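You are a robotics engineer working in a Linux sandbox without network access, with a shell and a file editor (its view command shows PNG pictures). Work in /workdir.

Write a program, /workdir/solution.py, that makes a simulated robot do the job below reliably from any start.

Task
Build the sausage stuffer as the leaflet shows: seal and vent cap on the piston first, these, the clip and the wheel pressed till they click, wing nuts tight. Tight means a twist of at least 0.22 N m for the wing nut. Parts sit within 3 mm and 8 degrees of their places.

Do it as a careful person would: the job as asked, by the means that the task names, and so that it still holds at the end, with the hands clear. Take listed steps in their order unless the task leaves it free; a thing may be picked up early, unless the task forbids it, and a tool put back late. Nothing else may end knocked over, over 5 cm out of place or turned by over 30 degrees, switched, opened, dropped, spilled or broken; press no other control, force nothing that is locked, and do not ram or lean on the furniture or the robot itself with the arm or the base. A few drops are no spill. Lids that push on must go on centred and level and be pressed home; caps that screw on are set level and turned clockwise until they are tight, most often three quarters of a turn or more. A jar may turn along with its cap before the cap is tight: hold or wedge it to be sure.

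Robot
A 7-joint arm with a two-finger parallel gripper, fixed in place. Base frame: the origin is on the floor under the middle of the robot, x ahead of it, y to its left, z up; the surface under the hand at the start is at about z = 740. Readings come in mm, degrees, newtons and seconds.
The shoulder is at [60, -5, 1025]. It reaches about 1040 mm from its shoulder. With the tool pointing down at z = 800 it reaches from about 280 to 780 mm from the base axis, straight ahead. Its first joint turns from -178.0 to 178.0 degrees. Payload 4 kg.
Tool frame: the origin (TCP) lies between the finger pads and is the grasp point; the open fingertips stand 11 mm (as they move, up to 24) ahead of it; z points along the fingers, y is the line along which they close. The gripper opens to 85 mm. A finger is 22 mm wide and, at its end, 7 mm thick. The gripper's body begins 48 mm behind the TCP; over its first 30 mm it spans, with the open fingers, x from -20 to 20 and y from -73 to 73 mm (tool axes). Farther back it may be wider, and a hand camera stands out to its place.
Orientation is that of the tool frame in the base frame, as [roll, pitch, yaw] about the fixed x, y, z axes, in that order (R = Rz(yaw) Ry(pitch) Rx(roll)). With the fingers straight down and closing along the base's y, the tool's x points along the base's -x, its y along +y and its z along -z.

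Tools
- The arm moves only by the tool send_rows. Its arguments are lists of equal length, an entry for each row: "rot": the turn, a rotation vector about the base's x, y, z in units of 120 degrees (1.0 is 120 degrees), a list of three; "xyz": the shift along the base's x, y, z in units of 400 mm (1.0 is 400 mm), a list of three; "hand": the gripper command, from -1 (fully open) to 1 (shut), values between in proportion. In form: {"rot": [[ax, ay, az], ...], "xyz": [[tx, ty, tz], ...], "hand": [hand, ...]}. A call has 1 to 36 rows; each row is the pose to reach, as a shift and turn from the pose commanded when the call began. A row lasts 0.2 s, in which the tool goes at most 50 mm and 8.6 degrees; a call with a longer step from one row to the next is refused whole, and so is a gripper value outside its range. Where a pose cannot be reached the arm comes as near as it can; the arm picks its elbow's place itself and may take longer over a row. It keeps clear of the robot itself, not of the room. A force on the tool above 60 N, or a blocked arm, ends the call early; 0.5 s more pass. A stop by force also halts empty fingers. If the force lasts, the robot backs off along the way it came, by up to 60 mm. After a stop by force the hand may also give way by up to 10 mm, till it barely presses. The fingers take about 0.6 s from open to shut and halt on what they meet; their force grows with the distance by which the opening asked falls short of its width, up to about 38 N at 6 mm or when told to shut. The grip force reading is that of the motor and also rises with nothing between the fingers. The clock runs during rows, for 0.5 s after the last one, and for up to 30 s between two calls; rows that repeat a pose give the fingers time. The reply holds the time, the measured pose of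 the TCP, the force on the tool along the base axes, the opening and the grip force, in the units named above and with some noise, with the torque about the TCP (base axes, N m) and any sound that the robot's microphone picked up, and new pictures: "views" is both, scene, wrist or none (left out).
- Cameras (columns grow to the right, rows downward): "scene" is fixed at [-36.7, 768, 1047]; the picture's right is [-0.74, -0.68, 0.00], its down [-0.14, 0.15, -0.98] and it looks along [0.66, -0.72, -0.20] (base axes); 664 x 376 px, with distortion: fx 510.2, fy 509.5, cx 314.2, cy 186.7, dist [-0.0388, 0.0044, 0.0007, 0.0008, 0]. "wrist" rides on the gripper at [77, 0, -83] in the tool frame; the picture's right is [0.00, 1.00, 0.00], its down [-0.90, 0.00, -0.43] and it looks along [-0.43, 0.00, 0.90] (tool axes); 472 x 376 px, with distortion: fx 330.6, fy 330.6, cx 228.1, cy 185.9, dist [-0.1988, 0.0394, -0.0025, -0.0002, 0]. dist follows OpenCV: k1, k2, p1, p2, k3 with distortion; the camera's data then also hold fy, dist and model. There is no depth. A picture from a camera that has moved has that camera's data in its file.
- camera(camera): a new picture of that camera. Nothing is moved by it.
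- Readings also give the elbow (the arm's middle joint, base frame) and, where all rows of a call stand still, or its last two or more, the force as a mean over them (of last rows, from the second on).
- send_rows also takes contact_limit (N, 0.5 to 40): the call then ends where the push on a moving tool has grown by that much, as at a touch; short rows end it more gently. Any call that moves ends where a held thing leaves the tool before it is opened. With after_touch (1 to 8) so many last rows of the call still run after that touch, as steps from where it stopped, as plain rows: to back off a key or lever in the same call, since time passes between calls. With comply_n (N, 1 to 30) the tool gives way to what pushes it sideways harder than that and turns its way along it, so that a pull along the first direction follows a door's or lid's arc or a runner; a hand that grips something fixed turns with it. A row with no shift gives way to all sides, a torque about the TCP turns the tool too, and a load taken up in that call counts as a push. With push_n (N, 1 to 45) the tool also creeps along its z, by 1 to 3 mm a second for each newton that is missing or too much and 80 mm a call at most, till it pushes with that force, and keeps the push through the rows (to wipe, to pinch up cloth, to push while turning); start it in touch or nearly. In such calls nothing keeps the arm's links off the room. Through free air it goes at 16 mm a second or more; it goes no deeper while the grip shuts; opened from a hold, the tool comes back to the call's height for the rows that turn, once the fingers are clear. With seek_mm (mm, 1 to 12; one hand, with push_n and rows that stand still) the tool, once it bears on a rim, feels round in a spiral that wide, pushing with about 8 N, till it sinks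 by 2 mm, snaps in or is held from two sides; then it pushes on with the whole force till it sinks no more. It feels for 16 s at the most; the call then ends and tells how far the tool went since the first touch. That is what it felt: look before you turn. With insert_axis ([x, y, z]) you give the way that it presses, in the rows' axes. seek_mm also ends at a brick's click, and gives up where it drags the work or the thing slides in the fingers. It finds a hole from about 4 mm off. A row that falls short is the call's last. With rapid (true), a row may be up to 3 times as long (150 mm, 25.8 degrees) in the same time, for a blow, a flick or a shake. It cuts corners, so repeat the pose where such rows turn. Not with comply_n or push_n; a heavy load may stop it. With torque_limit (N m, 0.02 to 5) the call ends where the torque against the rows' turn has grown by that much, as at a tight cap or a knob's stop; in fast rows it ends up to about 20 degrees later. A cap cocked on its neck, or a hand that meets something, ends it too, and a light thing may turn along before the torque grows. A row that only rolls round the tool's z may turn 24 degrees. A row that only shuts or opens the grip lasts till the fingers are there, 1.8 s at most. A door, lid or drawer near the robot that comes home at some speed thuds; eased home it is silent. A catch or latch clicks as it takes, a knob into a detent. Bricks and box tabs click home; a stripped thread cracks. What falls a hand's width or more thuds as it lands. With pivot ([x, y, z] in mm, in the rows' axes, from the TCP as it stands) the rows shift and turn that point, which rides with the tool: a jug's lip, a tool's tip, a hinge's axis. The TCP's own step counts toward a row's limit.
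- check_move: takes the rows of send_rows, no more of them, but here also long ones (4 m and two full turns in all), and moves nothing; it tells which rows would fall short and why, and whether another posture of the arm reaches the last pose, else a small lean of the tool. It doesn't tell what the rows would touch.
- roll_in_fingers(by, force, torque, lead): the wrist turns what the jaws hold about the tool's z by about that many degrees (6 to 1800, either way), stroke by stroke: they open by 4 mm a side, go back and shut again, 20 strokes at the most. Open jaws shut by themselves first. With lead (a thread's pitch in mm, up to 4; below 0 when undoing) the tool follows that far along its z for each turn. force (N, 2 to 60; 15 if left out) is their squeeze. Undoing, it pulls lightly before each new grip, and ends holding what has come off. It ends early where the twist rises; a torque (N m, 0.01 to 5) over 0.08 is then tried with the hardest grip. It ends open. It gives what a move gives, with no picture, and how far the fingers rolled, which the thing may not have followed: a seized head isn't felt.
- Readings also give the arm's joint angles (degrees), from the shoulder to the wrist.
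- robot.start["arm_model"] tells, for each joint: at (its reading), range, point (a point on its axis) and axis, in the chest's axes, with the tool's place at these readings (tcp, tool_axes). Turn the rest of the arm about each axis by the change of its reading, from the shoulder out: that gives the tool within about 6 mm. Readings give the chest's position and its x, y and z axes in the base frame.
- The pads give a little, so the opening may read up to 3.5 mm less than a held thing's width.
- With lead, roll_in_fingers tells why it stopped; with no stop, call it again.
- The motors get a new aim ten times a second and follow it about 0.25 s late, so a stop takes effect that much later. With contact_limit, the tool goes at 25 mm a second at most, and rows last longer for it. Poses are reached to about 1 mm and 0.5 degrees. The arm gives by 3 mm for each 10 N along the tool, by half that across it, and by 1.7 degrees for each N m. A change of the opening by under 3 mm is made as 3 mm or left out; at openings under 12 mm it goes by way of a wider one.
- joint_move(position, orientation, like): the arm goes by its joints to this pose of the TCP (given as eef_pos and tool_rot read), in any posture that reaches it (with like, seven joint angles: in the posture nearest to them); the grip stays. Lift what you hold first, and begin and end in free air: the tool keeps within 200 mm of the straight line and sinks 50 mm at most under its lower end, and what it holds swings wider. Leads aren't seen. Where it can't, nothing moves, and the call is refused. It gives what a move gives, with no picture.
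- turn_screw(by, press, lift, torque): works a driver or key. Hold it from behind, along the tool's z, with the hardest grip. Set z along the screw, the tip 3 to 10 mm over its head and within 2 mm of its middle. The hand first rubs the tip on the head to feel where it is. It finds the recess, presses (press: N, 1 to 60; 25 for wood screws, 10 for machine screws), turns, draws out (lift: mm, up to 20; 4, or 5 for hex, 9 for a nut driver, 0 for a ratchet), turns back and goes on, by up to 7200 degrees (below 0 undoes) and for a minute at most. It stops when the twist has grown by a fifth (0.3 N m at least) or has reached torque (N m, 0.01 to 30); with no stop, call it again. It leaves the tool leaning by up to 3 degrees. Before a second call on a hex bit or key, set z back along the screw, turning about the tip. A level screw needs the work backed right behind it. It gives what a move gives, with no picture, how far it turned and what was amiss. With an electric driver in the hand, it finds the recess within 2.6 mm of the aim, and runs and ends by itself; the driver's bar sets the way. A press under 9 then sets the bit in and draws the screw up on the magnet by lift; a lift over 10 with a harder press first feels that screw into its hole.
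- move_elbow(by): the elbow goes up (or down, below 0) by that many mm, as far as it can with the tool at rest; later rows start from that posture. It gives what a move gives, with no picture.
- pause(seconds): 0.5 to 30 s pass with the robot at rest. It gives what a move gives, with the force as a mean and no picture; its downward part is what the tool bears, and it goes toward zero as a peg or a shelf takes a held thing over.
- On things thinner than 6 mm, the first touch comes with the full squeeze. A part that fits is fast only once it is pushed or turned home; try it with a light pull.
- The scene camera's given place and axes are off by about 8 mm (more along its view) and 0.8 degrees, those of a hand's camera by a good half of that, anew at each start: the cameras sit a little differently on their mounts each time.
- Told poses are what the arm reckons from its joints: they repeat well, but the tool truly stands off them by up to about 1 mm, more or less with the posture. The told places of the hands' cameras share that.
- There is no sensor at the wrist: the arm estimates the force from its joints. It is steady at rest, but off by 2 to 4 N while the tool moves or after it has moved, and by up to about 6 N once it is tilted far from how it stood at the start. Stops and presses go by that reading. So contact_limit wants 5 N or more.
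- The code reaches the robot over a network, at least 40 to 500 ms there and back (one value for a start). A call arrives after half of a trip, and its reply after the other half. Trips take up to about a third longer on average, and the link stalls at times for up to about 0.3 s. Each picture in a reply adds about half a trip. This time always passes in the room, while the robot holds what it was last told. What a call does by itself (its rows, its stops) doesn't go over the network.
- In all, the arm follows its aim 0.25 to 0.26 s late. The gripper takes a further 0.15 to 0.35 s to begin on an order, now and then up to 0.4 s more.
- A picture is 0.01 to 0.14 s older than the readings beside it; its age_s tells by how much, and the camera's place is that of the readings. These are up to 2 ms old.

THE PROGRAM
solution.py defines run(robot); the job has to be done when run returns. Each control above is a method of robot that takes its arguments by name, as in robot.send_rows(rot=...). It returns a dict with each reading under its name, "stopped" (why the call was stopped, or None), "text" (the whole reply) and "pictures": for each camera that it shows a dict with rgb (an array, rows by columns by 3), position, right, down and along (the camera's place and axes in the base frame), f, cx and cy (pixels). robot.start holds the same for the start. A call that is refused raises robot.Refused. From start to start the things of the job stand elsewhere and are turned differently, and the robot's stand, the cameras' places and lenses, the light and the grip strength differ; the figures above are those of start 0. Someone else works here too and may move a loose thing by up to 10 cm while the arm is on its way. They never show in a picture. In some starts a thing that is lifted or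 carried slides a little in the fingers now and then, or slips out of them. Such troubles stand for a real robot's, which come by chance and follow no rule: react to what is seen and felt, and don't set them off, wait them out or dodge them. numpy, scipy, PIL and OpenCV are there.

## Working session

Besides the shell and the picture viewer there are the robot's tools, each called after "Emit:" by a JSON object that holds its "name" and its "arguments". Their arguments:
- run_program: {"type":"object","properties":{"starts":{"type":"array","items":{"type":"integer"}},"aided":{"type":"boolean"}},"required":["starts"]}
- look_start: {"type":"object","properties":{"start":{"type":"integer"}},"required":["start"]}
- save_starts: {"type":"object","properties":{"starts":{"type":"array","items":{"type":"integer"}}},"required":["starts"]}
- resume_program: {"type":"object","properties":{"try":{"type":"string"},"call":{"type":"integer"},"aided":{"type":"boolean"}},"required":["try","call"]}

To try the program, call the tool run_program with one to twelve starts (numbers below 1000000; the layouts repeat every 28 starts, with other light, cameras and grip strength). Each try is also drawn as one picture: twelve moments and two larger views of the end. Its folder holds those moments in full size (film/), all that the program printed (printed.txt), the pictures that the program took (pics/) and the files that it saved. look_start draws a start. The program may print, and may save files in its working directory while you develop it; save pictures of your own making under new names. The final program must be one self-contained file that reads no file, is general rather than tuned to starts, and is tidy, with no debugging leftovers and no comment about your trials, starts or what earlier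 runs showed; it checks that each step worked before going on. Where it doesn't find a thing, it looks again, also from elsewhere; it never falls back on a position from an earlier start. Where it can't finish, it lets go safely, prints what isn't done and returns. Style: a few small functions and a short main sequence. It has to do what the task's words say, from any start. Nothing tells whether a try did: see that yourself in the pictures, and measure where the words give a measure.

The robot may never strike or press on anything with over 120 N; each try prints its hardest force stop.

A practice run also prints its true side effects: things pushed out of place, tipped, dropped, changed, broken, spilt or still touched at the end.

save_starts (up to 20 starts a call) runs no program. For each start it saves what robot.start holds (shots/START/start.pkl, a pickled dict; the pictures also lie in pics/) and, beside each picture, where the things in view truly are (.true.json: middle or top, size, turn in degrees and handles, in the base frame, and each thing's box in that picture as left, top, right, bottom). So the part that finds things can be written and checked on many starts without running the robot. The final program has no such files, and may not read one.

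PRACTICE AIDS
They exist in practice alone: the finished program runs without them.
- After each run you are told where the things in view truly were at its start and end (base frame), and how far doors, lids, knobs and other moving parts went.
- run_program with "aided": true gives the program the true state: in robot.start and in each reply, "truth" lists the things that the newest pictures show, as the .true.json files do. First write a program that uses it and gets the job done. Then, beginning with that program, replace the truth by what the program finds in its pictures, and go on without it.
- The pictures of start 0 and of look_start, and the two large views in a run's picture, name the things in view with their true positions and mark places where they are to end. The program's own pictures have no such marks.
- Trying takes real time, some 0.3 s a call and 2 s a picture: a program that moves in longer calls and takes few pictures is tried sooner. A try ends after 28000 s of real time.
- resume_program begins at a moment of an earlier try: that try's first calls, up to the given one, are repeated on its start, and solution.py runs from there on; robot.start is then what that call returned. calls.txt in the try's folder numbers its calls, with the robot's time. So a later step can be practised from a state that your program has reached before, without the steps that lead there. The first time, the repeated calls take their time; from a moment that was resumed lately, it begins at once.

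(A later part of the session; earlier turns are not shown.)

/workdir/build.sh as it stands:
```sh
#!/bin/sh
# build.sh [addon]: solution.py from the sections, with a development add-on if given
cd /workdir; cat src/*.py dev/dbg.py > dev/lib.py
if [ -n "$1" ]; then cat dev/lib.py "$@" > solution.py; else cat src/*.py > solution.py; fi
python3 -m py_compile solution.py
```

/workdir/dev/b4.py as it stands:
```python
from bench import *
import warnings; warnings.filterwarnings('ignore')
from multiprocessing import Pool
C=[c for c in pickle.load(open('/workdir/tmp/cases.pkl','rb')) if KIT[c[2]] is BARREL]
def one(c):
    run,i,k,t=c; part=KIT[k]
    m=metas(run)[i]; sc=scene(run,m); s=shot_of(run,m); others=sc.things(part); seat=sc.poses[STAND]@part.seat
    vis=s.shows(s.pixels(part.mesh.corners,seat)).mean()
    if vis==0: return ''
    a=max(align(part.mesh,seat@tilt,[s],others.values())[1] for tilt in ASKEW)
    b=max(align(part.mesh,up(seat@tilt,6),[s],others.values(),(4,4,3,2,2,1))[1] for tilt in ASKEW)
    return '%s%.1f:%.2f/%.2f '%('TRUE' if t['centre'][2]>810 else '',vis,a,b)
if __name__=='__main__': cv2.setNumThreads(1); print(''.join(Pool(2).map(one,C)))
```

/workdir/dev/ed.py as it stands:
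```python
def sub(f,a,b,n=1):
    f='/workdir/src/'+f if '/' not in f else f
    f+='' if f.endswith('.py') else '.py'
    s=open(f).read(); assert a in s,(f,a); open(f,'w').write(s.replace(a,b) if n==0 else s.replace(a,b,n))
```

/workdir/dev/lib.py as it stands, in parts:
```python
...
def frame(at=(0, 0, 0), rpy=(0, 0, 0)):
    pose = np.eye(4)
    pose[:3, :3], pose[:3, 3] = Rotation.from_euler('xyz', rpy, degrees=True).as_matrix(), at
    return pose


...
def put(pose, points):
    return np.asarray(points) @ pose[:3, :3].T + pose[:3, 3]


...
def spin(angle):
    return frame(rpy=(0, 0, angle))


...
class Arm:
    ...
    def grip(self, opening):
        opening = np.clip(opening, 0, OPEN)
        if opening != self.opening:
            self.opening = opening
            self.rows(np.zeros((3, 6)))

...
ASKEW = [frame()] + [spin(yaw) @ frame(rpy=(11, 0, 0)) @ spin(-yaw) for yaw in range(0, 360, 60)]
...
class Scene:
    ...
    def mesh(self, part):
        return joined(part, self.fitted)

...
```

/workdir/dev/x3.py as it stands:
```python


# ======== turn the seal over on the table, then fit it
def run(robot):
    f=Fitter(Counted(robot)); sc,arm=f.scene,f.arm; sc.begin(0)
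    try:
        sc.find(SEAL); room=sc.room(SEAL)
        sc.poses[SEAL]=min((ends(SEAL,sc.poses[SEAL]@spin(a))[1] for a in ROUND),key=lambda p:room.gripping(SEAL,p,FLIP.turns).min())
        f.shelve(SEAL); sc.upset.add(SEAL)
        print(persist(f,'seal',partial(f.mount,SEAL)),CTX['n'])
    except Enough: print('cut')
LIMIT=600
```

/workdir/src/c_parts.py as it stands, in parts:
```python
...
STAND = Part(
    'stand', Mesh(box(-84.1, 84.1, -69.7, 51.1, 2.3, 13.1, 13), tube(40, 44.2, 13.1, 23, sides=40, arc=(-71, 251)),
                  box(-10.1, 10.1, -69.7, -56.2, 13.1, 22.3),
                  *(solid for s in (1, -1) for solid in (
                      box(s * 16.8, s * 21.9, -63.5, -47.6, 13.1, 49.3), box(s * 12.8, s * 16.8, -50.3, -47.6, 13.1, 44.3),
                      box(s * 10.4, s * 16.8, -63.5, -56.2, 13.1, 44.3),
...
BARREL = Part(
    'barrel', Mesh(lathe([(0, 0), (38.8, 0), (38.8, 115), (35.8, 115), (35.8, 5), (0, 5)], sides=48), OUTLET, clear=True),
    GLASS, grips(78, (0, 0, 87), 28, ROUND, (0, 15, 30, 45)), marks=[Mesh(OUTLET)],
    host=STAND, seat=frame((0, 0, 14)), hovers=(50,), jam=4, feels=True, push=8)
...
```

```bash
cd /workdir/dev; export OMP_NUM_THREADS=1 OPENBLAS_NUM_THREADS=1; sed -i 's/^    a=max.*/    a=align(part.mesh,seat,[s],others.values(),(1,1,5,1,1,5))[1]/; s/^    b=max.*/    b=align(Mesh(tube(35.8,38.8,114.9,115,sides=48),clear=True),seat,[s],others.values(),(1,1,5,1,1,5))[1]/; s/vis==0/vis<.75/' b4.py; python3 b4.py; cd ..; grep -h -A1 'confirm barrel' runs/03[5-9]*/log.txt runs/04*/log.txt | grep -o ' m 0\.[0-9]*' | sort | tr -d '\n m' | sed 's/0\./ /g'
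```

```text
TRUE1.0:0.34/0.27 TRUE1.0:0.29/0.22 TRUE1.0:0.87/0.88 1.0:0.41/0.17 0.8:0.38/0.55 TRUE1.0:0.64/0.59 0.8:0.47/0.15 0.8:0.00/0.00 TRUE1.0:0.86/0.80 1.0:0.39/0.19 1.0:0.56/0.34 1.0:0.41/0.27 1.0:0.46/0.27 1.0:0.43/0.23 1.0:0.43/0.25 1.0:0.45/0.25 TRUE1.0:0.58/0.79 TRUE1.0:0.43/0.40 TRUE1.0:0.45/0.39 
 29 34 58 62 64 72 74 75 76 80 81 81 82 85 86 86 87
```

```bash
cd /workdir/dev; cat > /tmp/e.py <<'E'
from ed import sub
sub('g_scene','''ASKEW = [frame()] + [spin(yaw) @ frame(rpy=(11, 0, 0)) @ spin(-yaw) for yaw in range(0, 360, 60)]
''','')
sub('g_scene','''        if part is BARREL and part in self.upset:
            yield from ((self.poses[STAND] @ BARREL.seat @ tilt, 0.45) for tilt in ASKEW)
''','')
E
PYTHONPATH=. python3 /tmp/e.py; cd ..; ./build.sh dev/log.py dev/x3.py
```

```text
(no output)
```

Emit:
{"name": "run_program", "arguments": {"starts": [25,3], "aided": true}}

```text
start 25: the program crashed; ended at 130 s after 65 calls; force stops 0; side effects: stuffer seal is still touched; picture: runs/046_start25/film.png
truly, at the start (base frame, mm): stuffer stand middle [712.0, 229.0, 824.0], turned -89.0 degrees; stuffer barrel middle [778.0, 442.0, 797.0], turned -58.0 degrees; stuffing nozzle middle [569.0, 324.0, 751.0], turned -97.0 degrees; stuffer piston middle [518.0, 187.0, 822.0], turned -28.0 degrees; stuffer crosshead middle [579.0, 55.0, 751.0], turned 46.0 degrees; nozzle clip middle [496.0, 491.0, 748.0], turned 93.0 degrees; piston seal middle [620.0, 460.0, 745.0], turned 74.0 degrees; vent cap middle [499.0, 362.0, 746.0], turned 167.0 degrees; wing nut middle [671.0, 377.0, 750.0], turned -116.0 degrees; wing nut middle [459.0, 33.0, 750.0], turned 51.0 degrees; hand wheel middle [772.0, -58.0, 752.0], turned 46.0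 degrees
truly, at the end (base frame, mm): stuffer stand middle [712.0, 229.0, 824.0], turned -89.0 degrees; stuffer barrel middle [778.0, 442.0, 797.0], turned -58.0 degrees; stuffer piston middle [518.0, 187.0, 822.0], turned -28.0 degrees; nozzle clip middle [496.0, 491.0, 748.0], turned 93.0 degrees; piston seal middle [622.0, 460.0, 745.0], turned 75.0 degrees; vent cap middle [499.0, 362.0, 746.0], turned 167.0 degrees; wing nut middle [671.0, 377.0, 750.0], turned -116.0 degrees; wing nut middle [459.0, 33.0, 750.0], turned 51.0 degrees; hand wheel middle [772.0, -58.0, 752.0], turned 46.0 degrees; leaflet middle [960.0, 232.0, 873.0], turned -89.0 degrees
Traceback (most recent call last):
  File "solution.py", line 1570, in run
    f.shelve(SEAL); sc.upset.add(SEAL)
    ~~~~~~~~^^^^^^
  File "solution.py", line 1436, in g
    r=f(self,*a,**k)
  File "solution.py", line 1182, in shelve
    self.pick(part, grip)
    ~~~~~~~~~^^^^^^^^^^^^
  File "solution.py", line 1436, in g
    r=f(self,*a,**k)
  File "solution.py", line 1113, in pick
    self.held = self.take(part, grip)
                ~~~~~~~~~^^^^^^^^^^^^
  File "solution.py", line 1524, in take
    r=_take(self,part,grip); log('TOOK gap',self.arm.gap,'of',grip.width,fmt(self.arm.pose),vec(change(inv(grip.pose),r))); return r
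  File "solution.py", line 1436, in g
    r=f(self,*a,**k)
  File "solution.py", line 1109, in take
    raise Trouble(f'the fingers missed the {part.name}')
<run_path>.Trouble: the fingers missed the seal

start 3: the program crashed; ended at 134 s after 69 calls; force stops 0; side effects: stuffer seal is still touched; picture: runs/046_start3/film.png
truly, at the start (base frame, mm): stuffer stand middle [606.0, 264.0, 824.0], turned -89.0 degrees; stuffer barrel middle [588.0, 437.0, 797.0], turned -29.0 degrees; stuffing nozzle middle [459.0, 368.0, 751.0], turned -95.0 degrees; stuffer piston middle [658.0, 76.0, 822.0], turned -151.0 degrees; stuffer crosshead middle [503.0, 89.0, 751.0], turned 54.0 degrees; nozzle clip middle [673.0, 508.0, 748.0], turned -167.0 degrees; piston seal middle [411.0, 469.0, 745.0], turned -8.0 degrees; vent cap middle [386.0, -56.0, 746.0], turned 164.0 degrees; wing nut middle [378.0, 223.0, 750.0], turned -104.0 degrees; wing nut middle [412.0, 167.0, 750.0], turned 107.0 degrees; hand wheel middle [531.0, -10.0, 752.0], turned 39.0 degrees; yellow sprouting tier middle [466.0, -169.0, 761.0], turned 61.0 degrees; orange sprouting tier middle [641.0, -193.0, 761.0], turned 11.0 degrees; siphon cap middle [488.0, -307.0, 751.0], turned -89.0 degrees
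truly, at the end (base frame, mm): stuffer stand middle [606.0, 264.0, 824.0], turned -89.0 degrees; stuffer barrel middle [588.0, 437.0, 797.0], turned -29.0 degrees; stuffing nozzle middle [459.0, 368.0, 751.0], turned -95.0 degrees; stuffer piston middle [658.0, 76.0, 822.0], turned -151.0 degrees; stuffer crosshead middle [503.0, 89.0, 751.0], turned 54.0 degrees; nozzle clip middle [673.0, 508.0, 748.0], turned -167.0 degrees; piston seal middle [412.0, 470.0, 745.0], turned -8.0 degrees; vent cap middle [386.0, -56.0, 746.0], turned 164.0 degrees; hand wheel middle [531.0, -10.0, 752.0], turned 39.0 degrees
Traceback (most recent call last):
  File "solution.py", line 1570, in run
    f.shelve(SEAL); sc.upset.add(SEAL)
    ~~~~~~~~^^^^^^
  File "solution.py", line 1436, in g
    r=f(self,*a,**k)
  File "solution.py", line 1182, in shelve
    self.pick(part, grip)
    ~~~~~~~~~^^^^^^^^^^^^
  File "solution.py", line 1436, in g
    r=f(self,*a,**k)
  File "solution.py", line 1113, in pick
    self.held = self.take(part, grip)
                ~~~~~~~~~^^^^^^^^^^^^
  File "solution.py", line 1524, in take
    r=_take(self,part,grip); log('TOOK gap',self.arm.gap,'of',grip.width,fmt(self.arm.pose),vec(change(inv(grip.pose),r))); return r
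  File "solution.py", line 1436, in g
    r=f(self,*a,**k)
  File "solution.py", line 1109, in take
    raise Trouble(f'the fingers missed the {part.name}')
<run_path>.Trouble: the fingers missed the seal
```

```bash
cd /workdir; tail -8 runs/046_start25/log.txt | cut -c1-200; tail -4 runs/046_start3/log.txt| cut -c1-200; tail -4 runs/046_start3/calls.txt | cut -c1-300; ls runs/046_start3/ runs/046_start3/film
```

```text
  49    103  calibrate [721.9 229.2 740.0 | 0.0 0.0 -89.2] (-0.5 -0.5 -0.3 -0.0 -0.0 -0.1) m 0.66
  49    103 find seal
  52    109  locate seal 0.85+0.71 0.25 0.18 [621.2 460.1 740.0 | 0.0 0.0 6.9] est-true (1.2 0.1 -0.2) yaw 7/74 tilt 0
  52    109 shelve seal
  52    109  pick seal grip(71)
  52    109   take seal grip(71)
  57    118    align seal d (0.2 0.0 0.0 0.0 0.0 4.6) m 0.78 [621.4 460.1 749.5 | 180.0 0.0 -153.4] est-true (1.4 0.1 -0.2) yaw -153/74 tilt 0
  65    129    TROUBLE the fingers missed the seal gap 64.0
  56    116  pick seal grip(71)
  56    116   take seal grip(71)
  61    124    align seal d (0.8 -0.1 0.0 0.0 0.0 4.5) m 0.55 [411.5 469.3 749.5 | -180.0 0.0 -171.5] est-true (0.5 0.3 -0.2) yaw -171/-8 tilt 0
  69    134    TROUBLE the fingers missed the seal gap 63.6
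66 130.5 s send_rows
67 131.4 s send_rows
68 132.4 s send_rows
69 133.9 s send_rows
runs/046_start3/:
calls.txt
film
film.png
log.txt
meta.pkl
pics
printed.txt
solution.py
v0056_seal.jpg
v0061_seal.jpg

runs/046_start3/film:
00_0s.png
01_9s.png
02_20s.png
03_26s.png
04_38s.png
05_73s.png
06_86s.png
07_92s.png
08_106s.png
09_114s.png
10_130s.png
11_134s.png
```

```bash
cd /workdir; grep -E '^(6[5-9]) ' runs/046_start3/calls.txt; python3 -c "
import cv2;im=cv2.imread('runs/046_start3/film/11_134s.png');print(im.shape)"
```

```text
65 129.5 s send_rows
66 130.5 s send_rows
67 131.4 s send_rows
68 132.4 s send_rows
69 133.9 s send_rows
(400, 640, 3)
```

View /workdir/runs/046_start3/film/11_134s.png

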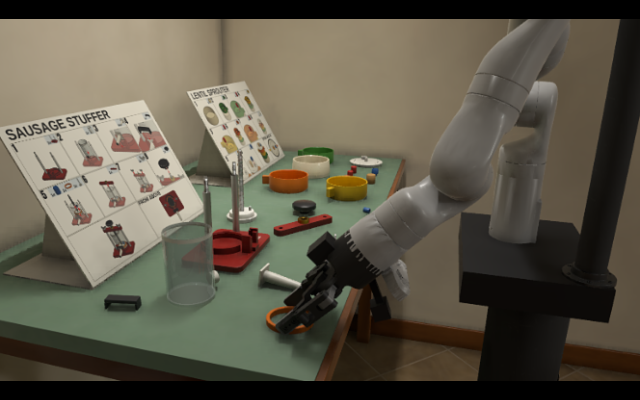

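```bash
cd /workdir/dev; cat > /tmp/e.py <<'E'
from ed import sub
sub('c_parts','''by turning between the pads
''','''by turning between the pads
    squeeze: float = 8                   # how much narrower still the fingers are told to go
''')
sub('c_parts','''rolls=(0,), leans=None, play=0):''','''rolls=(0,), leans=None, **feel):''')
sub('c_parts','''replace(grip, play=play)''','''replace(grip, **feel)''')
sub('c_parts','''grip.cost, play) for roll''','''grip.cost, **feel) for roll''')
sub('c_parts','''105, 70.6, 0, 1.5, 8)''','''105, 70.6, 0, 1.5, 8, squeeze=3)''')
sub('h_fitter','''arm.grip(grip.width - grip.play - 8)''','''arm.grip(grip.width - grip.play - grip.squeeze)''')
sub('h_fitter','''        self.arm.load = put(self.held, part.mesh.bounds)''','''        self.arm.carry(put(self.held, part.mesh.bounds))''')
sub('h_fitter','''            arm.grip(grip.width - 8)''','''            arm.grip(grip.width - grip.squeeze)''')
sub('b_robot','''        self.load = None                 # the points of the held part, in the tool frame
''','''        self.load, self.narrowest = None, 0                  # the held part's points in the tool frame; the least gap with it
''')
sub('b_robot','''self.gap < self.opening + 2):''','''self.gap < self.narrowest):''')
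sub('b_robot','''    def picture(self):''','''    def carry(self, load):
        self.load, self.narrowest = load, min(self.gap - 2.5, self.opening + 2)

    def picture(self):''')
E
PYTHONPATH=. python3 /tmp/e.py; cd ..; ./build.sh dev/log.py dev/x3.py; grep -n "gap <" src/*.py
```

```text
src/b_robot.py:89:        if self.load is not None and (emptied or self.gap < self.narrowest):
src/h_fitter.py:248:            if arm.gap < grip.width - 4:
```

Emit:
{"name": "run_program", "arguments": {"starts": [25,3], "aided": true}}

```text
start 25: the program ran to its end; ended at 1107 s after 600 calls; force stops 1, the hardest at 85 N; side effects: none; picture: runs/047_start25/film.png
truly, at the start (base frame, mm): stuffer stand middle [712.0, 229.0, 824.0], turned -89.0 degrees; stuffer barrel middle [778.0, 442.0, 797.0], turned -58.0 degrees; stuffing nozzle middle [569.0, 324.0, 751.0], turned -97.0 degrees; stuffer piston middle [518.0, 187.0, 822.0], turned -28.0 degrees; stuffer crosshead middle [579.0, 55.0, 751.0], turned 46.0 degrees; nozzle clip middle [496.0, 491.0, 748.0], turned 93.0 degrees; piston seal middle [620.0, 460.0, 745.0], turned 74.0 degrees; vent cap middle [499.0, 362.0, 746.0], turned 167.0 degrees; wing nut middle [671.0, 377.0, 750.0], turned -116.0 degrees; wing nut middle [459.0, 33.0, 750.0], turned 51.0 degrees; hand wheel middle [772.0, -58.0, 752.0], turned 46.0 degrees
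truly, at the end (base frame, mm): stuffer stand middle [712.0, 229.0, 824.0], turned -89.0 degrees; stuffer barrel middle [778.0, 442.0, 797.0], turned -58.0 degrees; stuffing nozzle middle [569.0, 324.0, 751.0], turned -97.0 degrees; stuffer piston middle [477.0, 89.0, 822.0], turned -24.0 degrees; stuffer crosshead middle [579.0, 55.0, 751.0], turned 46.0 degrees; nozzle clip middle [496.0, 491.0, 748.0], turned 93.0 degrees; piston seal middle [476.0, 77.0, 759.0], turned -35.0 degrees; vent cap middle [499.0, 362.0, 746.0], turned 167.0 degrees; wing nut middle [671.0, 377.0, 750.0], turned -116.0 degrees; wing nut middle [458.0, 30.0, 750.0], turned 43.0 degrees; hand wheel middle [772.0, -58.0, 752.0], turned 46.0 degrees
Trying to seal: it slipped out of the fingers.
Trying to seal: it slipped out of the fingers.
Trying to seal: it slipped out of the fingers.
Trying to seal: it slipped out of the fingers.
Trying to seal: it slipped out of the fingers.
Trying to seal: it slipped out of the fingers.
Trying to seal: the hand met something.
cut

start 3: the program ran to its end; ended at 375 s after 207 calls; force stops 0; side effects: none; picture: runs/047_start3/film.png
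truly, at the start (base frame, mm): stuffer stand middle [606.0, 264.0, 824.0], turned -89.0 degrees; stuffer barrel middle [588.0, 437.0, 797.0], turned -29.0 degrees; stuffing nozzle middle [459.0, 368.0, 751.0], turned -95.0 degrees; stuffer piston middle [658.0, 76.0, 822.0], turned -151.0 degrees; stuffer crosshead middle [503.0, 89.0, 751.0], turned 54.0 degrees; nozzle clip middle [673.0, 508.0, 748.0], turned -167.0 degrees; piston seal middle [411.0, 469.0, 745.0], turned -8.0 degrees; vent cap middle [386.0, -56.0, 746.0], turned 164.0 degrees; wing nut middle [378.0, 223.0, 750.0], turned -104.0 degrees; wing nut middle [412.0, 167.0, 750.0], turned 107.0 degrees; hand wheel middle [531.0, -10.0, 752.0], turned 39.0 degrees; yellow sprouting tier middle [466.0, -169.0, 761.0], turned 61.0 degrees; orange sprouting tier middle [641.0, -193.0, 761.0], turned 11.0 degrees; siphon cap middle [488.0, -307.0, 751.0], turned -89.0 degrees
truly, at the end (base frame, mm): stuffer stand middle [606.0, 264.0, 824.0], turned -89.0 degrees; stuffer barrel middle [588.0, 437.0, 797.0], turned -29.0 degrees; stuffing nozzle middle [459.0, 368.0, 751.0], turned -95.0 degrees; stuffer piston middle [657.0, 77.0, 822.0], turned -150.0 degrees; stuffer crosshead middle [503.0, 89.0, 751.0], turned 54.0 degrees; nozzle clip middle [673.0, 508.0, 748.0], turned -167.0 degrees; piston seal middle [657.0, 77.0, 754.0], turned -101.0 degrees; vent cap middle [386.0, -56.0, 746.0], turned 164.0 degrees; wing nut middle [378.0, 223.0, 750.0], turned -104.0 degrees; wing nut middle [412.0, 167.0, 750.0], turned 107.0 degrees; hand wheel middle [531.0, -10.0, 752.0], turned 39.0 degrees; leaflet middle [853.0, 268.0, 873.0], turned -89.0 degrees; orange sprouting tier middle [641.0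, -193.0, 761.0], turned 11.0 degrees; yellow sprouting tier middle [466.0, -169.0, 761.0], turned 61.0 degrees
True 207
```

```bash
cd /workdir; grep -vE '^ *[0-9]+ +[0-9]+ +\. .* gap [0-9.]+ *$' runs/047_start25/log.txt | sed -n '16,90p' | cut -c1-170; echo; grep -E 'flip|tamp|tilt|TOOK|IN seal' runs/047_start3/log.txt | cut -c1-170 | tail -22
```

```text
  28     38  locate wheel 0.88+0.68 0.88+0.68 0.88+0.68 0.88+0.69 0.88+0.68 0.88+0.68 0.88+0.68 0.88+0.68 0.88+0.68 0.88+0.69 0.88+0.69 0.88+0.68 0.43+0.19 0.28 [773.2 -5
  28     38  locate nozzle 0.72+0.76 0.72+0.30 0.55+0.27 0.48+0.26 [603.2 320.1 755.7 | 8.0 0.0 -97.4] 
  28     38  locate clip 0.85+0.61 0.85+0.59 0.43+0.29 0.43+0.16 [496.2 491.0 740.0 | 0.0 0.0 93.2] 
  28     38  locate vent cap 0.86+0.74 0.86+0.72 0.86+0.49 0.86+0.49 0.86+0.48 0.86+0.75 0.86+0.82 0.86+0.79 0.86+0.48 0.86+0.49 0.86+0.50 0.86+0.70 0.14 0.14 [492.2 363.
  28     38  locate wing nut0 0.66+0.69 0.66+0.59 0.66+0.44 0.66+0.46 0.66+0.45 0.66+0.56 0.66+0.69 0.66+0.58 0.66+0.44 0.66+0.46 0.66+0.41 0.66+0.57 0.64+0.63 0.64+0.53 
  28     38  locate wing nut1 0.64+0.63 0.64+0.53 0.64+0.63 0.64+0.53 0.51+0.38 0.51+0.36 0.49+0.29 [459.7 33.0 740.0 | 0.0 0.0 -128.1] 
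  49    104  calibrate [721.8 229.5 740.0 | 0.0 0.0 -89.2] (-0.3 -0.1 0.0 0.0 -0.0 -0.0) m 0.65
  49    104 find seal
  52    110  locate seal 0.84+0.71 0.27 0.18 [621.2 460.2 740.0 | 0.0 0.0 3.6] est-true (1.2 0.2 -0.2) yaw 4/74 tilt 0
  52    110 shelve seal
  52    110  pick seal grip(71)
  52    110   take seal grip(71)
  57    118    align seal d (-0.1 0.1 0.0 -0.0 -0.0 0.5) m 0.79 [621.2 460.2 749.5 | -180.0 0.0 -130.9] est-true (1.2 0.2 -0.2) yaw -131/74 tilt 0
  68    132   TOOK gap 68.4 of 70.6 [618.0 456.7 758.8 | -179.4 -60.1 48.6] (-0.1 0.0 -0.6 0.0 -0.1 -0.0)
  68    132  set_down [595.7 -64.0 774.1 | 0.0 -75.0 120.0]
  69    135   . [617.2 457.0 965.2 | -179.5 -60.1 48.6] F (-1.9 1.9 0.6) Tz -0.27 gap 68.0 thud  
  72    144   lower 17
  74    148   release
  76    151 ===== seal cpu 31
  76    151 mount seal 0
  76    151  fit seal
  76    151   fetch seal
  76    151    right piston
  76    151     find piston
  82    161      locate piston 0.79+0.79 0.22 0.21 [519.2 187.9 740.0 | 0.0 0.0 -6.2] est-true (1.2 0.9 0.0) yaw -6/-28 tilt 0
  94    183      align piston d (-0.0 -0.0 0.0 0.0 0.0 0.0) m 0.79 [519.2 187.8 740.0 | 0.0 0.0 -6.2] est-true (1.2 0.8 0.0) yaw -6/-28 tilt 0
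  94    183      align piston d (-0.3 -0.5 0.0 0.0 0.0 0.0) m 0.66 [518.9 187.4 740.0 | 0.0 0.0 -6.2] est-true (0.9 0.4 0.0) yaw -6/-28 tilt 0
  94    183      align piston d (-0.5 -0.4 0.0 0.0 0.0 0.0) m 0.66 [518.7 187.4 740.0 | 0.0 0.0 -6.2] est-true (0.7 0.4 0.0) yaw -6/-28 tilt 0
  94    183      align piston d (0.0 0.0 0.0 0.0 0.0 0.5) m 0.70 [519.2 187.9 740.0 | 0.0 0.0 -29.7] est-true (1.2 0.9 0.0) yaw -30/-28 tilt 0
  94    183    right seal
  94    183     find seal
 100    196      locate seal 0.26 0.14 0.13 NOT FOUND
 104    201      locate seal 0.25 0.14 0.12 NOT FOUND
 104    201      sweep 0.3665
 131    230      locate barrel 0.67+0.55 0.67+0.55 0.67+0.56 0.67+0.58 0.67+0.58 0.67+0.59 0.67+0.62 0.67+0.58 0.67+0.58 0.67+0.57 0.67+0.57 0.67+0.54 0.46+0.43 0.46+0.36
 131    230      locate piston 0.82+0.74 0.44+0.45 0.37 [518.9 187.7 740.0 | 0.0 0.0 -9.4] 
 131    230      locate crosshead 0.78+0.76 0.78+0.76 0.57+0.44 0.57+0.43 0.56+0.41 0.56+0.40 [579.8 55.3 740.0 | 0.0 0.0 45.7] 
 131    230      locate seal 0.93+0.79 0.20 0.20 [571.2 481.5 740.0 | 0.0 0.0 0.9] 
 131    230      locate wheel 0.89+0.70 0.89+0.70 0.89+0.70 0.89+0.70 0.89+0.69 0.89+0.69 0.89+0.71 0.89+0.70 0.89+0.70 0.89+0.70 0.89+0.69 0.89+0.69 0.42+0.20 0.27 [773.
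 131    230      locate nozzle 0.72+0.73 0.72+0.31 0.49+0.31 [603.0 320.7 755.7 | 8.0 0.0 -97.2] 
 131    230      locate clip 0.85+0.58 0.85+0.57 0.42+0.31 0.41+0.30 [496.1 491.5 740.0 | 0.0 0.0 92.9] 
 131    230      locate vent cap 0.85+0.80 0.85+0.76 0.85+0.47 0.85+0.50 0.85+0.43 0.85+0.71 0.85+0.73 0.85+0.70 0.85+0.47 0.85+0.50 0.85+0.46 0.85+0.73 0.14 0.14 [492.0 
 131    230      locate wing nut0 0.67+0.67 0.67+0.57 0.67+0.43 0.67+0.45 0.67+0.43 0.67+0.57 0.67+0.68 0.67+0.58 0.67+0.44 0.67+0.45 0.67+0.43 0.67+0.57 0.53+0.38 0.53+0
 131    230      locate wing nut1 0.53+0.38 0.53+0.33 [880.6 -195.3 740.0 | 0.0 0.0 29.3] 
 135    258      locate seal 0.86+0.68 0.20 0.18 [570.9 481.6 740.0 | 0.0 0.0 1.6] est-true (-0.1 0.6 -0.2) yaw 2/59 tilt 180
 150    296      locate seal 0.86+0.64 0.86+0.67 0.20 0.18 [571.1 481.5 740.0 | 0.0 0.0 0.1] est-true (0.1 0.5 -0.2) yaw 0/59 tilt 180
 150    296    pick seal grip(5)
 150    296     take seal grip(5)
 157    313      align seal d (-0.4 0.1 0.0 0.0 0.0 1.6) m 0.73 [570.6 481.6 740.0 | 0.0 0.0 1.7] est-true (-0.4 0.6 -0.2) yaw 2/59 tilt 180
 161    320     TOOK gap 6.1 of 5.4 [587.1 451.8 766.6 | 179.9 -50.2 46.6] (0.0 0.0 -0.2 0.0 -0.2 -0.0)
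 161    320   insert seal [0.0 0.0 9.0 | 0.0 0.0 -60.0]
 169    336    align seal d (0.1 0.3 0.6 -0.9 -3.0 0.2) m 0.57 [519.3 188.3 920.0 | 2.6 -2.1 -69.2] est-true (1.0 0.4 -0.3) yaw -69/-11 tilt 178
 169    336    SIGHT seal px 1.8 old est-true (1.1 -0.0 -0.8) yaw -69/-11 tilt 178 fit est-true (1.3 0.3 -0.9) yaw -69/-11 tilt 178
 169    336    align piston d (-0.1 -0.1 0.0 0.0 0.0 0.0) m 0.56 [518.8 187.5 740.0 | 0.0 0.0 -9.4] est-true (0.8 0.5 0.0) yaw -9/-28 tilt 0
 171    339    align seal d (-0.1 -0.3 1.0 -1.0 -2.5 -0.0) m 0.50 [519.0 187.2 775.5 | 1.8 -1.6 -69.2] est-true (0.8 0.3 -0.8) yaw -69/-11 tilt 178
 171    339    SIGHT seal px 1.1 old est-true (1.2 0.5 -1.8) yaw -69/-11 tilt 178 fit est-true (1.0 0.2 -1.8) yaw -69/-11 tilt 178
 171    339    align piston d (0.8 -0.1 0.0 0.0 0.0 1.7) m 0.65 [519.6 187.4 740.0 | 0.0 0.0 -7.7] est-true (1.6 0.4 0.0) yaw -8/-28 tilt 0
 176    344    lower 21.5
 177    347     . [497.8 161.5 783.5 | -179.5 -50.3 -23.2] F (-4.8 1.3 0.5) Tz 0.08 gap 6.1  stopped in row 11: the force on the tool changed b 
 177    347    bear 3 (-4.8 1.4 -1.6)
 177    347   IN seal (0.3 0.1 7.9 0.3 -0.2 -0.2)
 178    348   release
 180    351  confirm seal [0.0 0.0 9.0 | 0.0 0.0 -60.0]
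 181    351   align seal d (0.3 -0.5 -7.9 -0.0 -0.0 0.0) m 0.66 [519.9 186.9 749.6 | 0.0 -0.0 -67.6] est-true (0.9 -0.1 0.3) yaw -68/-11 tilt 180
 181    351   -> 1
 181    351  tamp seal
 186    358   align piston d (0.3 -0.5 0.0 0.0 0.0 -0.4) m 0.57 [519.9 187.0 740.0 | 0.0 0.0 -8.0] est-true (0.9 -0.0 0.0) yaw -8/-28 tilt 0
 189    361   lower 13
 190    363    . [511.3 190.7 778.7 | 179.7 -55.7 -23.1] F (-5.9 1.1 0.3) Tz 0.10 gap 59.7  stopped in row 7: the force on the tool changed by 
 190    363   bear 34 (-5.1 0.4 -0.7)
 196    372   . [507.5 190.0 795.2 | 179.4 -54.2 -21.9] F (-5.5 3.8 -2.1) Tz -0.26 gap 58.3  stopped in row 2: the held thing left the tool; th 
 197    374  flip_seal
 197    374   shelve seal
 197    374    pick seal grip(71)
 197    374     take seal grip(71)

  56    117  locate seal 0.82+0.74 0.18 0.18 [410.9 469.6 740.0 | 0.0 0.0 1.9] est-true (-0.1 0.6 -0.2) yaw 2/-8 tilt 0
  61    125    align seal d (-0.7 -0.6 0.0 -0.0 -0.0 2.1) m 0.52 [410.2 468.9 749.5 | -180.0 0.0 -176.1] est-true (-0.8 -0.1 -0.2) yaw -176/-8 tilt 0
  68    135   TOOK gap 69.2 of 70.6 [406.2 469.0 760.8 | -180.0 44.9 -175.9] (-0.2 0.0 0.4 -0.0 -0.1 -0.0)
  84    167      locate piston 0.69+0.85 0.59+0.23 0.39 [658.6 75.7 740.0 | 0.0 0.0 -6.0] est-true (0.6 -0.3 0.0) yaw -6/-151 tilt 0
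  96    186      align piston d (-0.0 -0.0 0.0 0.0 0.0 0.0) m 0.85 [658.6 75.7 740.0 | 0.0 0.0 -6.0] est-true (0.6 -0.3 0.0) yaw -6/-151 tilt 0
  96    186      align piston d (0.2 0.1 0.0 0.0 0.0 0.0) m 0.74 [658.8 75.8 740.0 | 0.0 0.0 -6.0] est-true (0.8 -0.2 0.0) yaw -6/-151 tilt 0
  96    186      align piston d (0.2 0.1 0.0 0.0 0.0 0.0) m 0.73 [658.8 75.8 740.0 | 0.0 0.0 -6.0] est-true (0.8 -0.2 0.0) yaw -6/-151 tilt 0
  96    186      align piston d (0.0 0.0 0.0 0.0 0.0 -0.4) m 0.79 [658.6 75.7 740.0 | 0.0 0.0 -150.4] est-true (0.6 -0.3 0.0) yaw -150/-151 tilt 0
 137    256      locate seal 0.85+0.75 0.18 0.17 [409.4 469.2 740.0 | 0.0 0.0 3.4] est-true (0.4 0.2 -0.2) yaw 3/-6 tilt 0
 153    296      locate seal 0.85+0.74 0.85+0.79 0.18 0.17 [409.6 469.3 740.0 | 0.0 0.0 -0.2] est-true (0.6 0.3 -0.2) yaw -0/-6 tilt 0
 161    314      align seal d (-0.3 -0.4 0.0 0.0 0.0 -0.6) m 0.75 [409.2 468.8 740.0 | 0.0 0.0 -0.8] est-true (0.2 -0.2 -0.2) yaw -1/-6 tilt 0
 166    322     TOOK gap 6.0 of 5.4 [437.1 450.0 766.5 | 179.9 -50.4 74.0] (0.1 0.0 -0.2 -0.0 -0.4 0.0)
 174    338    align seal d (-0.1 0.0 -0.2 0.4 -0.2 -0.1) m 0.62 [658.5 75.3 918.7 | 0.0 0.3 -98.5] est-true (0.5 0.3 -1.5) yaw -99/-102 tilt 1
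 174    338    SIGHT seal px 0.4 old est-true (0.6 0.3 -1.3) yaw -98/-102 tilt 1 fit est-true (0.6 0.3 -1.3) yaw -98/-102 tilt 1
 174    338    align piston d (0.0 -0.1 0.0 0.0 0.0 -0.0) m 0.60 [658.6 75.6 740.0 | 0.0 0.0 -8.1] est-true (0.6 -0.4 0.0) yaw -8/-151 tilt 0
 176    339    align seal d (-0.2 -0.1 1.0 0.1 -0.8 -0.0) m 0.60 [658.7 75.4 774.7 | 0.9 0.3 -98.1] est-true (0.6 0.4 0.4) yaw -98/-102 tilt 1
 176    339    SIGHT seal px 0.8 old est-true (1.0 0.5 -0.6) yaw -98/-102 tilt 1 fit est-true (0.9 0.3 -0.6) yaw -98/-102 tilt 1
 176    339    align piston d (0.1 -0.2 0.0 0.0 0.0 1.2) m 0.70 [658.8 75.4 740.0 | 0.0 0.0 -7.0] est-true (0.8 -0.6 0.0) yaw -7/-151 tilt 0
 184    350   IN seal (0.7 -0.0 7.4 0.1 -0.7 -0.1)
 188    353   align seal d (0.6 1.9 -7.3 -0.2 0.1 -0.2) m 0.77 [659.4 77.2 750.2 | -0.1 -0.2 -97.2] est-true (0.4 0.3 -0.1) yaw -97/-101 tilt 0
 188    353  tamp seal
 193    359   align piston d (0.9 1.9 0.0 0.0 0.0 -0.5) m 0.72 [659.7 77.3 740.0 | 0.0 0.0 -7.5] est-true (0.7 0.3 0.0) yaw -7/-151 tilt 0
```

```bash
cd /workdir; awk '$1>=197 && $1<=600' runs/047_start25/log.txt | grep -E 'flip|TROUBLE|TOOK|  \. .*(stopped|thud|click|snap)|set_down|IN seal|confirm' | cut -c1-190 | head -40; echo; awk '$1>=62 && $1<=76 || $1>=184' runs/047_start3/log.txt | cut -c1-170 | head -40; grep -h -A1 'confirm seal' runs/03[5-9]*/log.txt | grep -o 'seal d ([^)]*)' | awk '{printf "%s ",$5}'
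```

```text
 197    374  flip_seal
 211    402     TOOK gap 70.9 of 70.6 [516.7 181.2 768.3 | -179.8 -60.1 80.3] (-0.3 0.0 0.0 0.0 -0.1 -0.0)
 211    402    set_down [595.7 -64.0 774.1 | 0.0 -75.0 120.0]
 212    404     . [515.9 181.5 966.1 | -179.7 -59.9 80.3] F (-1.2 0.2 1.7) Tz 0.05 gap 66.3 thud stopped in row 6: the held thing left the tool; th 
 212    404     TROUBLE it slipped out of the fingers gap 66.3
 230    437  confirm seal [0.0 0.0 9.0 | 0.0 0.0 -60.0]
 245    466    . [509.3 191.6 778.9 | 179.7 -56.4 -27.6] F (-5.5 1.7 1.1) Tz 0.18 gap 59.3  stopped in row 7: the force on the tool changed by 
 251    474   . [506.4 191.1 796.0 | 179.3 -54.1 -27.3] F (-4.9 3.0 0.2) Tz -0.13 gap 58.3  stopped in row 2: the held thing left the tool; th 
 252    475  flip_seal
 270    507     TOOK gap 70.5 of 70.6 [514.6 182.1 768.1 | -179.2 -60.2 76.9] (-0.2 0.0 -0.2 0.0 -0.2 -0.0)
 270    507    set_down [595.7 -64.0 774.1 | 0.0 -75.0 120.0]
 271    509     . [514.1 182.6 966.9 | -179.2 -60.0 76.9] F (-0.4 1.4 -0.1) Tz 0.14 gap 67.3 thud stopped in row 6: the held thing left the tool; th 
 271    509     TROUBLE it slipped out of the fingers gap 67.3
 289    542  confirm seal [0.0 0.0 9.0 | 0.0 0.0 -60.0]
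 308    576    . [506.8 191.1 778.8 | -179.4 -56.2 -27.5] F (-4.0 1.4 2.3) Tz 0.10 gap 59.3  stopped in row 8: the force on the tool changed by 
 314    583   . [505.4 190.1 797.1 | 179.9 -54.6 -26.1] F (-4.0 2.1 -1.1) Tz 0.00 gap 59.3  stopped in row 2: the held thing left the tool; th 
 315    584  flip_seal
 332    615     TOOK gap 70.9 of 70.6 [511.5 179.6 767.7 | -179.8 -59.9 78.9] (0.5 0.0 0.1 0.0 0.1 -0.0)
 332    615    set_down [595.7 -64.0 774.1 | 0.0 -75.0 120.0]
 333    617     . [511.6 180.0 967.4 | -179.8 -59.8 78.9] F (0.0 -0.8 0.5) Tz 0.14 gap 66.3  stopped in row 6: the held thing left the tool; th 
 333    617     TROUBLE it slipped out of the fingers gap 66.3
 351    651  confirm seal [0.0 0.0 9.0 | 0.0 0.0 -60.0]
 365    678    . [504.8 189.1 784.8 | -179.5 -56.0 -25.4] F (-5.1 1.9 0.5) Tz 0.03 gap 59.3  stopped in row 4: the force on the tool changed by 
 372    687   . [503.5 188.4 796.1 | -179.9 -54.5 -24.6] F (-3.7 1.4 -0.4) Tz 0.06 gap 58.7  stopped in row 2: the held thing left the tool; th 
 373    688  flip_seal
 393    722     TOOK gap 70.9 of 70.6 [510.7 180.2 768.5 | 178.9 -59.9 80.3] (-0.2 0.0 0.6 0.0 0.1 -0.0)
 393    722    set_down [595.7 -64.0 774.1 | 0.0 -75.0 120.0]
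 394    724     . [510.5 181.1 967.6 | 179.2 -59.9 79.8] F (-2.4 1.4 1.4) Tz -0.29 gap 66.3 thud stopped in row 6: the held thing left the tool; th 
 394    724     TROUBLE it slipped out of the fingers gap 66.3
 415    760  confirm seal [0.0 0.0 9.0 | 0.0 0.0 -60.0]
 428    788    . [503.4 190.4 778.8 | 179.9 -56.2 -25.6] F (-4.4 1.7 0.1) Tz 0.01 gap 59.3  stopped in row 7: the force on the tool changed by 
 434    796   . [500.6 190.4 796.1 | 179.3 -54.3 -24.9] F (-5.3 1.7 0.8) Tz -0.12 gap 58.0  stopped in row 2: the held thing left the tool; th 
 435    797  flip_seal
 454    830     TOOK gap 70.9 of 70.6 [509.0 180.4 768.4 | 179.1 -59.8 78.9] (-0.3 0.0 0.1 0.0 0.2 -0.0)
 454    830    set_down [595.7 -64.0 774.1 | 0.0 -75.0 120.0]
 455    832     . [509.0 180.1 966.7 | 179.2 -59.8 78.8] F (-1.3 -0.8 0.9) Tz -0.17 gap 67.3 thud stopped in row 6: the held thing left the tool; th 
 455    832     TROUBLE it slipped out of the fingers gap 67.3
 473    865  confirm seal [0.0 0.0 9.0 | 0.0 0.0 -60.0]
 490    896    . [501.8 189.9 779.1 | -179.7 -56.2 -21.5] F (-5.8 2.2 1.1) Tz -0.08 gap 59.3  stopped in row 8: the force on the tool changed by 
 496    903   . [498.8 189.1 795.0 | 179.8 -54.3 -20.6] F (-5.1 2.9 -1.5) Tz -0.30 gap 58.3  stopped in row 2: the held thing left the tool; th 

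  68    135   TOOK gap 69.2 of 70.6 [406.2 469.0 760.8 | -180.0 44.9 -175.9] (-0.2 0.0 0.4 -0.0 -0.1 -0.0)
  68    135  set_down [642.8 -48.8 774.1 | 0.0 -75.0 135.0]
  74    150   lower 17
  75    153    . [634.5 -39.8 772.7 | 179.5 -60.1 -44.7] F (0.3 -0.1 2.2) Tz 0.20 gap 68.0   
  76    154   release
 184    350     . [637.6 49.3 782.9 | -179.4 -51.0 -22.5] F (-0.1 -0.4 5.1) Tz 0.20 gap 6.0   
 184    350   IN seal (0.7 -0.0 7.4 0.1 -0.7 -0.1)
 185    350   release
 187    353  confirm seal [0.0 0.0 9.0 | 0.0 0.0 -90.0]
 188    353   align seal d (0.6 1.9 -7.3 -0.2 0.1 -0.2) m 0.77 [659.4 77.2 750.2 | -0.1 -0.2 -97.2] est-true (0.4 0.3 -0.1) yaw -97/-101 tilt 0
 188    353   -> 1
 188    353  tamp seal
 193    359   align piston d (0.9 1.9 0.0 0.0 0.0 -0.5) m 0.72 [659.7 77.3 740.0 | 0.0 0.0 -7.5] est-true (0.7 0.3 0.0) yaw -7/-151 tilt 0
 200    366   lower 13
 201    368    . [651.4 81.1 779.5 | 179.9 -56.0 -22.5] F (-0.1 -0.4 3.7) Tz 0.22 gap 59.6  stopped in row 7: the force on the tool changed by 
 201    368   bear 34 (0.0 1.2 1.9)
 202    369    . [651.6 81.1 779.3 | -179.9 -56.4 -22.7] F (-0.4 -0.2 8.9) Tz 0.21 gap 59.6   
 203    370    . [651.9 81.0 779.0 | -179.8 -56.6 -22.7] F (-2.8 0.5 14.6) Tz 0.19 gap 60.0   
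 204    372    . [652.3 80.8 778.9 | -179.5 -57.0 -23.2] F (-3.1 -0.0 20.0) Tz 0.14 gap 60.0   
 205    373    . [652.1 81.0 777.7 | -179.7 -57.2 -23.0] F (-2.8 0.1 23.7) Tz 0.19 gap 60.4 snap  
 206    374   . [648.1 79.4 798.1 | 179.4 -54.6 -21.9] F (-0.8 -1.8 -0.3) Tz 0.37 gap 59.2  stopped in row 2: the held thing left the tool; th 
-7.3 -7.1 -5.8 -7.4 -4.4 -6.6 -6.5 -7.3 -6.7 -6.3 -7.6 -6.6 -6.5 
```

```bash
cd /workdir/dev; cat > /tmp/e.py <<'E'
from ed import sub
def back(f,a,b): sub(f,b,a)
back('c_parts','''by turning between the pads
''','''by turning between the pads
    squeeze: float = 8                   # how much narrower still the fingers are told to go
''')
sub('c_parts','''may get by turning between the pads''','''may get between the pads, by turning or giving way''')
back('c_parts','''rolls=(0,), leans=None, play=0):''','''rolls=(0,), leans=None, **feel):''')
back('c_parts','''replace(grip, play=play)''','''replace(grip, **feel)''')
back('c_parts','''grip.cost, play) for roll''','''grip.cost, **feel) for roll''')
sub('c_parts','''1.5, 8, squeeze=3)''','''1.5, 8, play=14)''')
back('h_fitter','''arm.grip(grip.width - grip.play - 8)''','''arm.grip(grip.width - grip.play - grip.squeeze)''')
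back('h_fitter','''        self.arm.load = put(self.held, part.mesh.bounds)''','''        self.arm.carry(put(self.held, part.mesh.bounds))''')
back('h_fitter','''            arm.grip(grip.width - 8)''','''            arm.grip(grip.width - grip.squeeze)''')
back('b_robot','''        self.load = None                 # the points of the held part, in the tool frame
''','''        self.load, self.narrowest = None, 0                  # the held part's points in the tool frame; the least gap with it
''')
back('b_robot','''self.gap < self.opening + 2):''','''self.gap < self.narrowest):''')
back('b_robot','''    def picture(self):''','''    def carry(self, load):
        self.load, self.narrowest = load, min(self.gap - 2.5, self.opening + 2)

    def picture(self):''')
sub('h_fitter','''        if not -3.5 - grip.play < arm.gap - grip.width < 3.5:''','''        if not arm.opening + (2 if grip.play else 4.5) < arm.gap < grip.width + 3.5:''')
E
PYTHONPATH=. python3 /tmp/e.py; cd ..; sed -i 's/LIMIT=600/LIMIT=420/' dev/x3.py; ./build.sh dev/log.py dev/x3.py
```

```text
(no output)
```

Emit:
{"name": "run_program", "arguments": {"starts": [25,3], "aided": true}}

```text
start 25: the program crashed; ended at 122 s after 62 calls; force stops 0; side effects: stuffer seal is still touched; picture: runs/048_start25/film.png
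truly, at the start (base frame, mm): stuffer stand middle [712.0, 229.0, 824.0], turned -89.0 degrees; stuffer barrel middle [778.0, 442.0, 797.0], turned -58.0 degrees; stuffing nozzle middle [569.0, 324.0, 751.0], turned -97.0 degrees; stuffer piston middle [518.0, 187.0, 822.0], turned -28.0 degrees; stuffer crosshead middle [579.0, 55.0, 751.0], turned 46.0 degrees; nozzle clip middle [496.0, 491.0, 748.0], turned 93.0 degrees; piston seal middle [620.0, 460.0, 745.0], turned 74.0 degrees; vent cap middle [499.0, 362.0, 746.0], turned 167.0 degrees; wing nut middle [671.0, 377.0, 750.0], turned -116.0 degrees; wing nut middle [459.0, 33.0, 750.0], turned 51.0 degrees; hand wheel middle [772.0, -58.0, 752.0], turned 46.0 degrees
truly, at the end (base frame, mm): stuffer stand middle [712.0, 229.0, 824.0], turned -89.0 degrees; stuffer barrel middle [778.0, 442.0, 797.0], turned -58.0 degrees; stuffer piston middle [518.0, 187.0, 822.0], turned -28.0 degrees; nozzle clip middle [496.0, 491.0, 748.0], turned 93.0 degrees; piston seal middle [622.0, 460.0, 745.0], turned 74.0 degrees; vent cap middle [499.0, 362.0, 746.0], turned 167.0 degrees; wing nut middle [671.0, 377.0, 750.0], turned -116.0 degrees; wing nut middle [459.0, 33.0, 750.0], turned 51.0 degrees; hand wheel middle [772.0, -58.0, 752.0], turned 46.0 degrees; leaflet middle [960.0, 232.0, 873.0], turned -89.0 degrees
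Traceback (most recent call last):
  File "solution.py", line 1570, in run
    f.shelve(SEAL); sc.upset.add(SEAL)
    ~~~~~~~~^^^^^^
  File "solution.py", line 1436, in g
    r=f(self,*a,**k)
  File "solution.py", line 1182, in shelve
    self.pick(part, grip)
    ~~~~~~~~~^^^^^^^^^^^^
  File "solution.py", line 1436, in g
    r=f(self,*a,**k)
  File "solution.py", line 1113, in pick
    self.held = self.take(part, grip)
                ~~~~~~~~~^^^^^^^^^^^^
  File "solution.py", line 1524, in take
    r=_take(self,part,grip); log('TOOK gap',self.arm.gap,'of',grip.width,fmt(self.arm.pose),vec(change(inv(grip.pose),r))); return r
  File "solution.py", line 1436, in g
    r=f(self,*a,**k)
  File "solution.py", line 1109, in take
    raise Trouble(f'the fingers missed the {part.name}')
<run_path>.Trouble: the fingers missed the seal

start 3: the program crashed; ended at 130 s after 70 calls; force stops 0; side effects: stuffer seal is still touched; picture: runs/048_start3/film.png
truly, at the start (base frame, mm): stuffer stand middle [606.0, 264.0, 824.0], turned -89.0 degrees; stuffer barrel middle [588.0, 437.0, 797.0], turned -29.0 degrees; stuffing nozzle middle [459.0, 368.0, 751.0], turned -95.0 degrees; stuffer piston middle [658.0, 76.0, 822.0], turned -151.0 degrees; stuffer crosshead middle [503.0, 89.0, 751.0], turned 54.0 degrees; nozzle clip middle [673.0, 508.0, 748.0], turned -167.0 degrees; piston seal middle [411.0, 469.0, 745.0], turned -8.0 degrees; vent cap middle [386.0, -56.0, 746.0], turned 164.0 degrees; wing nut middle [378.0, 223.0, 750.0], turned -104.0 degrees; wing nut middle [412.0, 167.0, 750.0], turned 107.0 degrees; hand wheel middle [531.0, -10.0, 752.0], turned 39.0 degrees; yellow sprouting tier middle [466.0, -169.0, 761.0], turned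 61.0 degrees; orange sprouting tier middle [641.0, -193.0, 761.0], turned 11.0 degrees; siphon cap middle [488.0, -307.0, 751.0], turned -89.0 degrees
truly, at the end (base frame, mm): stuffer stand middle [606.0, 264.0, 824.0], turned -89.0 degrees; stuffer barrel middle [588.0, 437.0, 797.0], turned -29.0 degrees; stuffing nozzle middle [459.0, 368.0, 751.0], turned -95.0 degrees; stuffer piston middle [658.0, 76.0, 822.0], turned -151.0 degrees; stuffer crosshead middle [503.0, 89.0, 751.0], turned 54.0 degrees; nozzle clip middle [673.0, 508.0, 748.0], turned -167.0 degrees; piston seal middle [413.0, 471.0, 745.0], turned -8.0 degrees; vent cap middle [386.0, -56.0, 746.0], turned 164.0 degrees; hand wheel middle [531.0, -10.0, 752.0], turned 39.0 degrees
Traceback (most recent call last):
  File "solution.py", line 1570, in run
    f.shelve(SEAL); sc.upset.add(SEAL)
    ~~~~~~~~^^^^^^
  File "solution.py", line 1436, in g
    r=f(self,*a,**k)
  File "solution.py", line 1182, in shelve
    self.pick(part, grip)
    ~~~~~~~~~^^^^^^^^^^^^
  File "solution.py", line 1436, in g
    r=f(self,*a,**k)
  File "solution.py", line 1113, in pick
    self.held = self.take(part, grip)
                ~~~~~~~~~^^^^^^^^^^^^
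  File "solution.py", line 1524, in take
    r=_take(self,part,grip); log('TOOK gap',self.arm.gap,'of',grip.width,fmt(self.arm.pose),vec(change(inv(grip.pose),r))); return r
  File "solution.py", line 1436, in g
    r=f(self,*a,**k)
  File "solution.py", line 1109, in take
    raise Trouble(f'the fingers missed the {part.name}')
<run_path>.Trouble: the fingers missed the seal
```

```bash
cd /workdir; for r in runs/048*; do awk '$1>=60' $r/log.txt | grep -E 'flip|TROUBLE|TOOK|  \. .*(stopped|thud|click|snap)|set_down|IN seal|locate seal.*tilt' | cut -c1-170 | head -24; echo; done
```

```text
  62    122    TROUBLE the fingers missed the seal gap 49.2

  70    130    TROUBLE the fingers missed the seal gap 49.6
```

```bash
cd /workdir/dev; cat > /tmp/e.py <<'E'
from ed import sub
sub('c_parts','''may get between the pads, by turning or giving way
''','''may get between the pads, by turning or giving way
    soft: bool = False                   # whether it gives way so far that the gap tells nothing
''')
sub('c_parts','''rolls=(0,), leans=None, play=0):''','''rolls=(0,), leans=None, **feel):''')
sub('c_parts','''replace(grip, play=play)''','''replace(grip, **feel)''')
sub('c_parts','''grip.cost, play) for roll''','''grip.cost, **feel) for roll''')
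sub('c_parts','''1.5, 8, play=14)''','''1.5, 8, play=8, soft=True)''')
sub('h_fitter','''        if not arm.opening + (2 if grip.play else 4.5) < arm.gap < grip.width + 3.5:''','''        if not (grip.soft or -3.5 - grip.play < arm.gap - grip.width < 3.5):''')
sub('h_fitter','''        self.arm.load = put(self.held, part.mesh.bounds)''','''        self.arm.load, self.arm.soft = put(self.held, part.mesh.bounds), grip.soft''')
sub('b_robot','''        self.load = None                 # the points of the held part, in the tool frame
''','''        self.load, self.soft = None, False                   # the held part's points in the tool frame; whether it gives way
''')
sub('b_robot','''self.gap < self.opening + 2):''','''self.gap < self.opening + 2 and not self.soft):''')
E
PYTHONPATH=. python3 /tmp/e.py; cd ..; ./build.sh dev/log.py dev/x3.py
```

```text
(no output)
```

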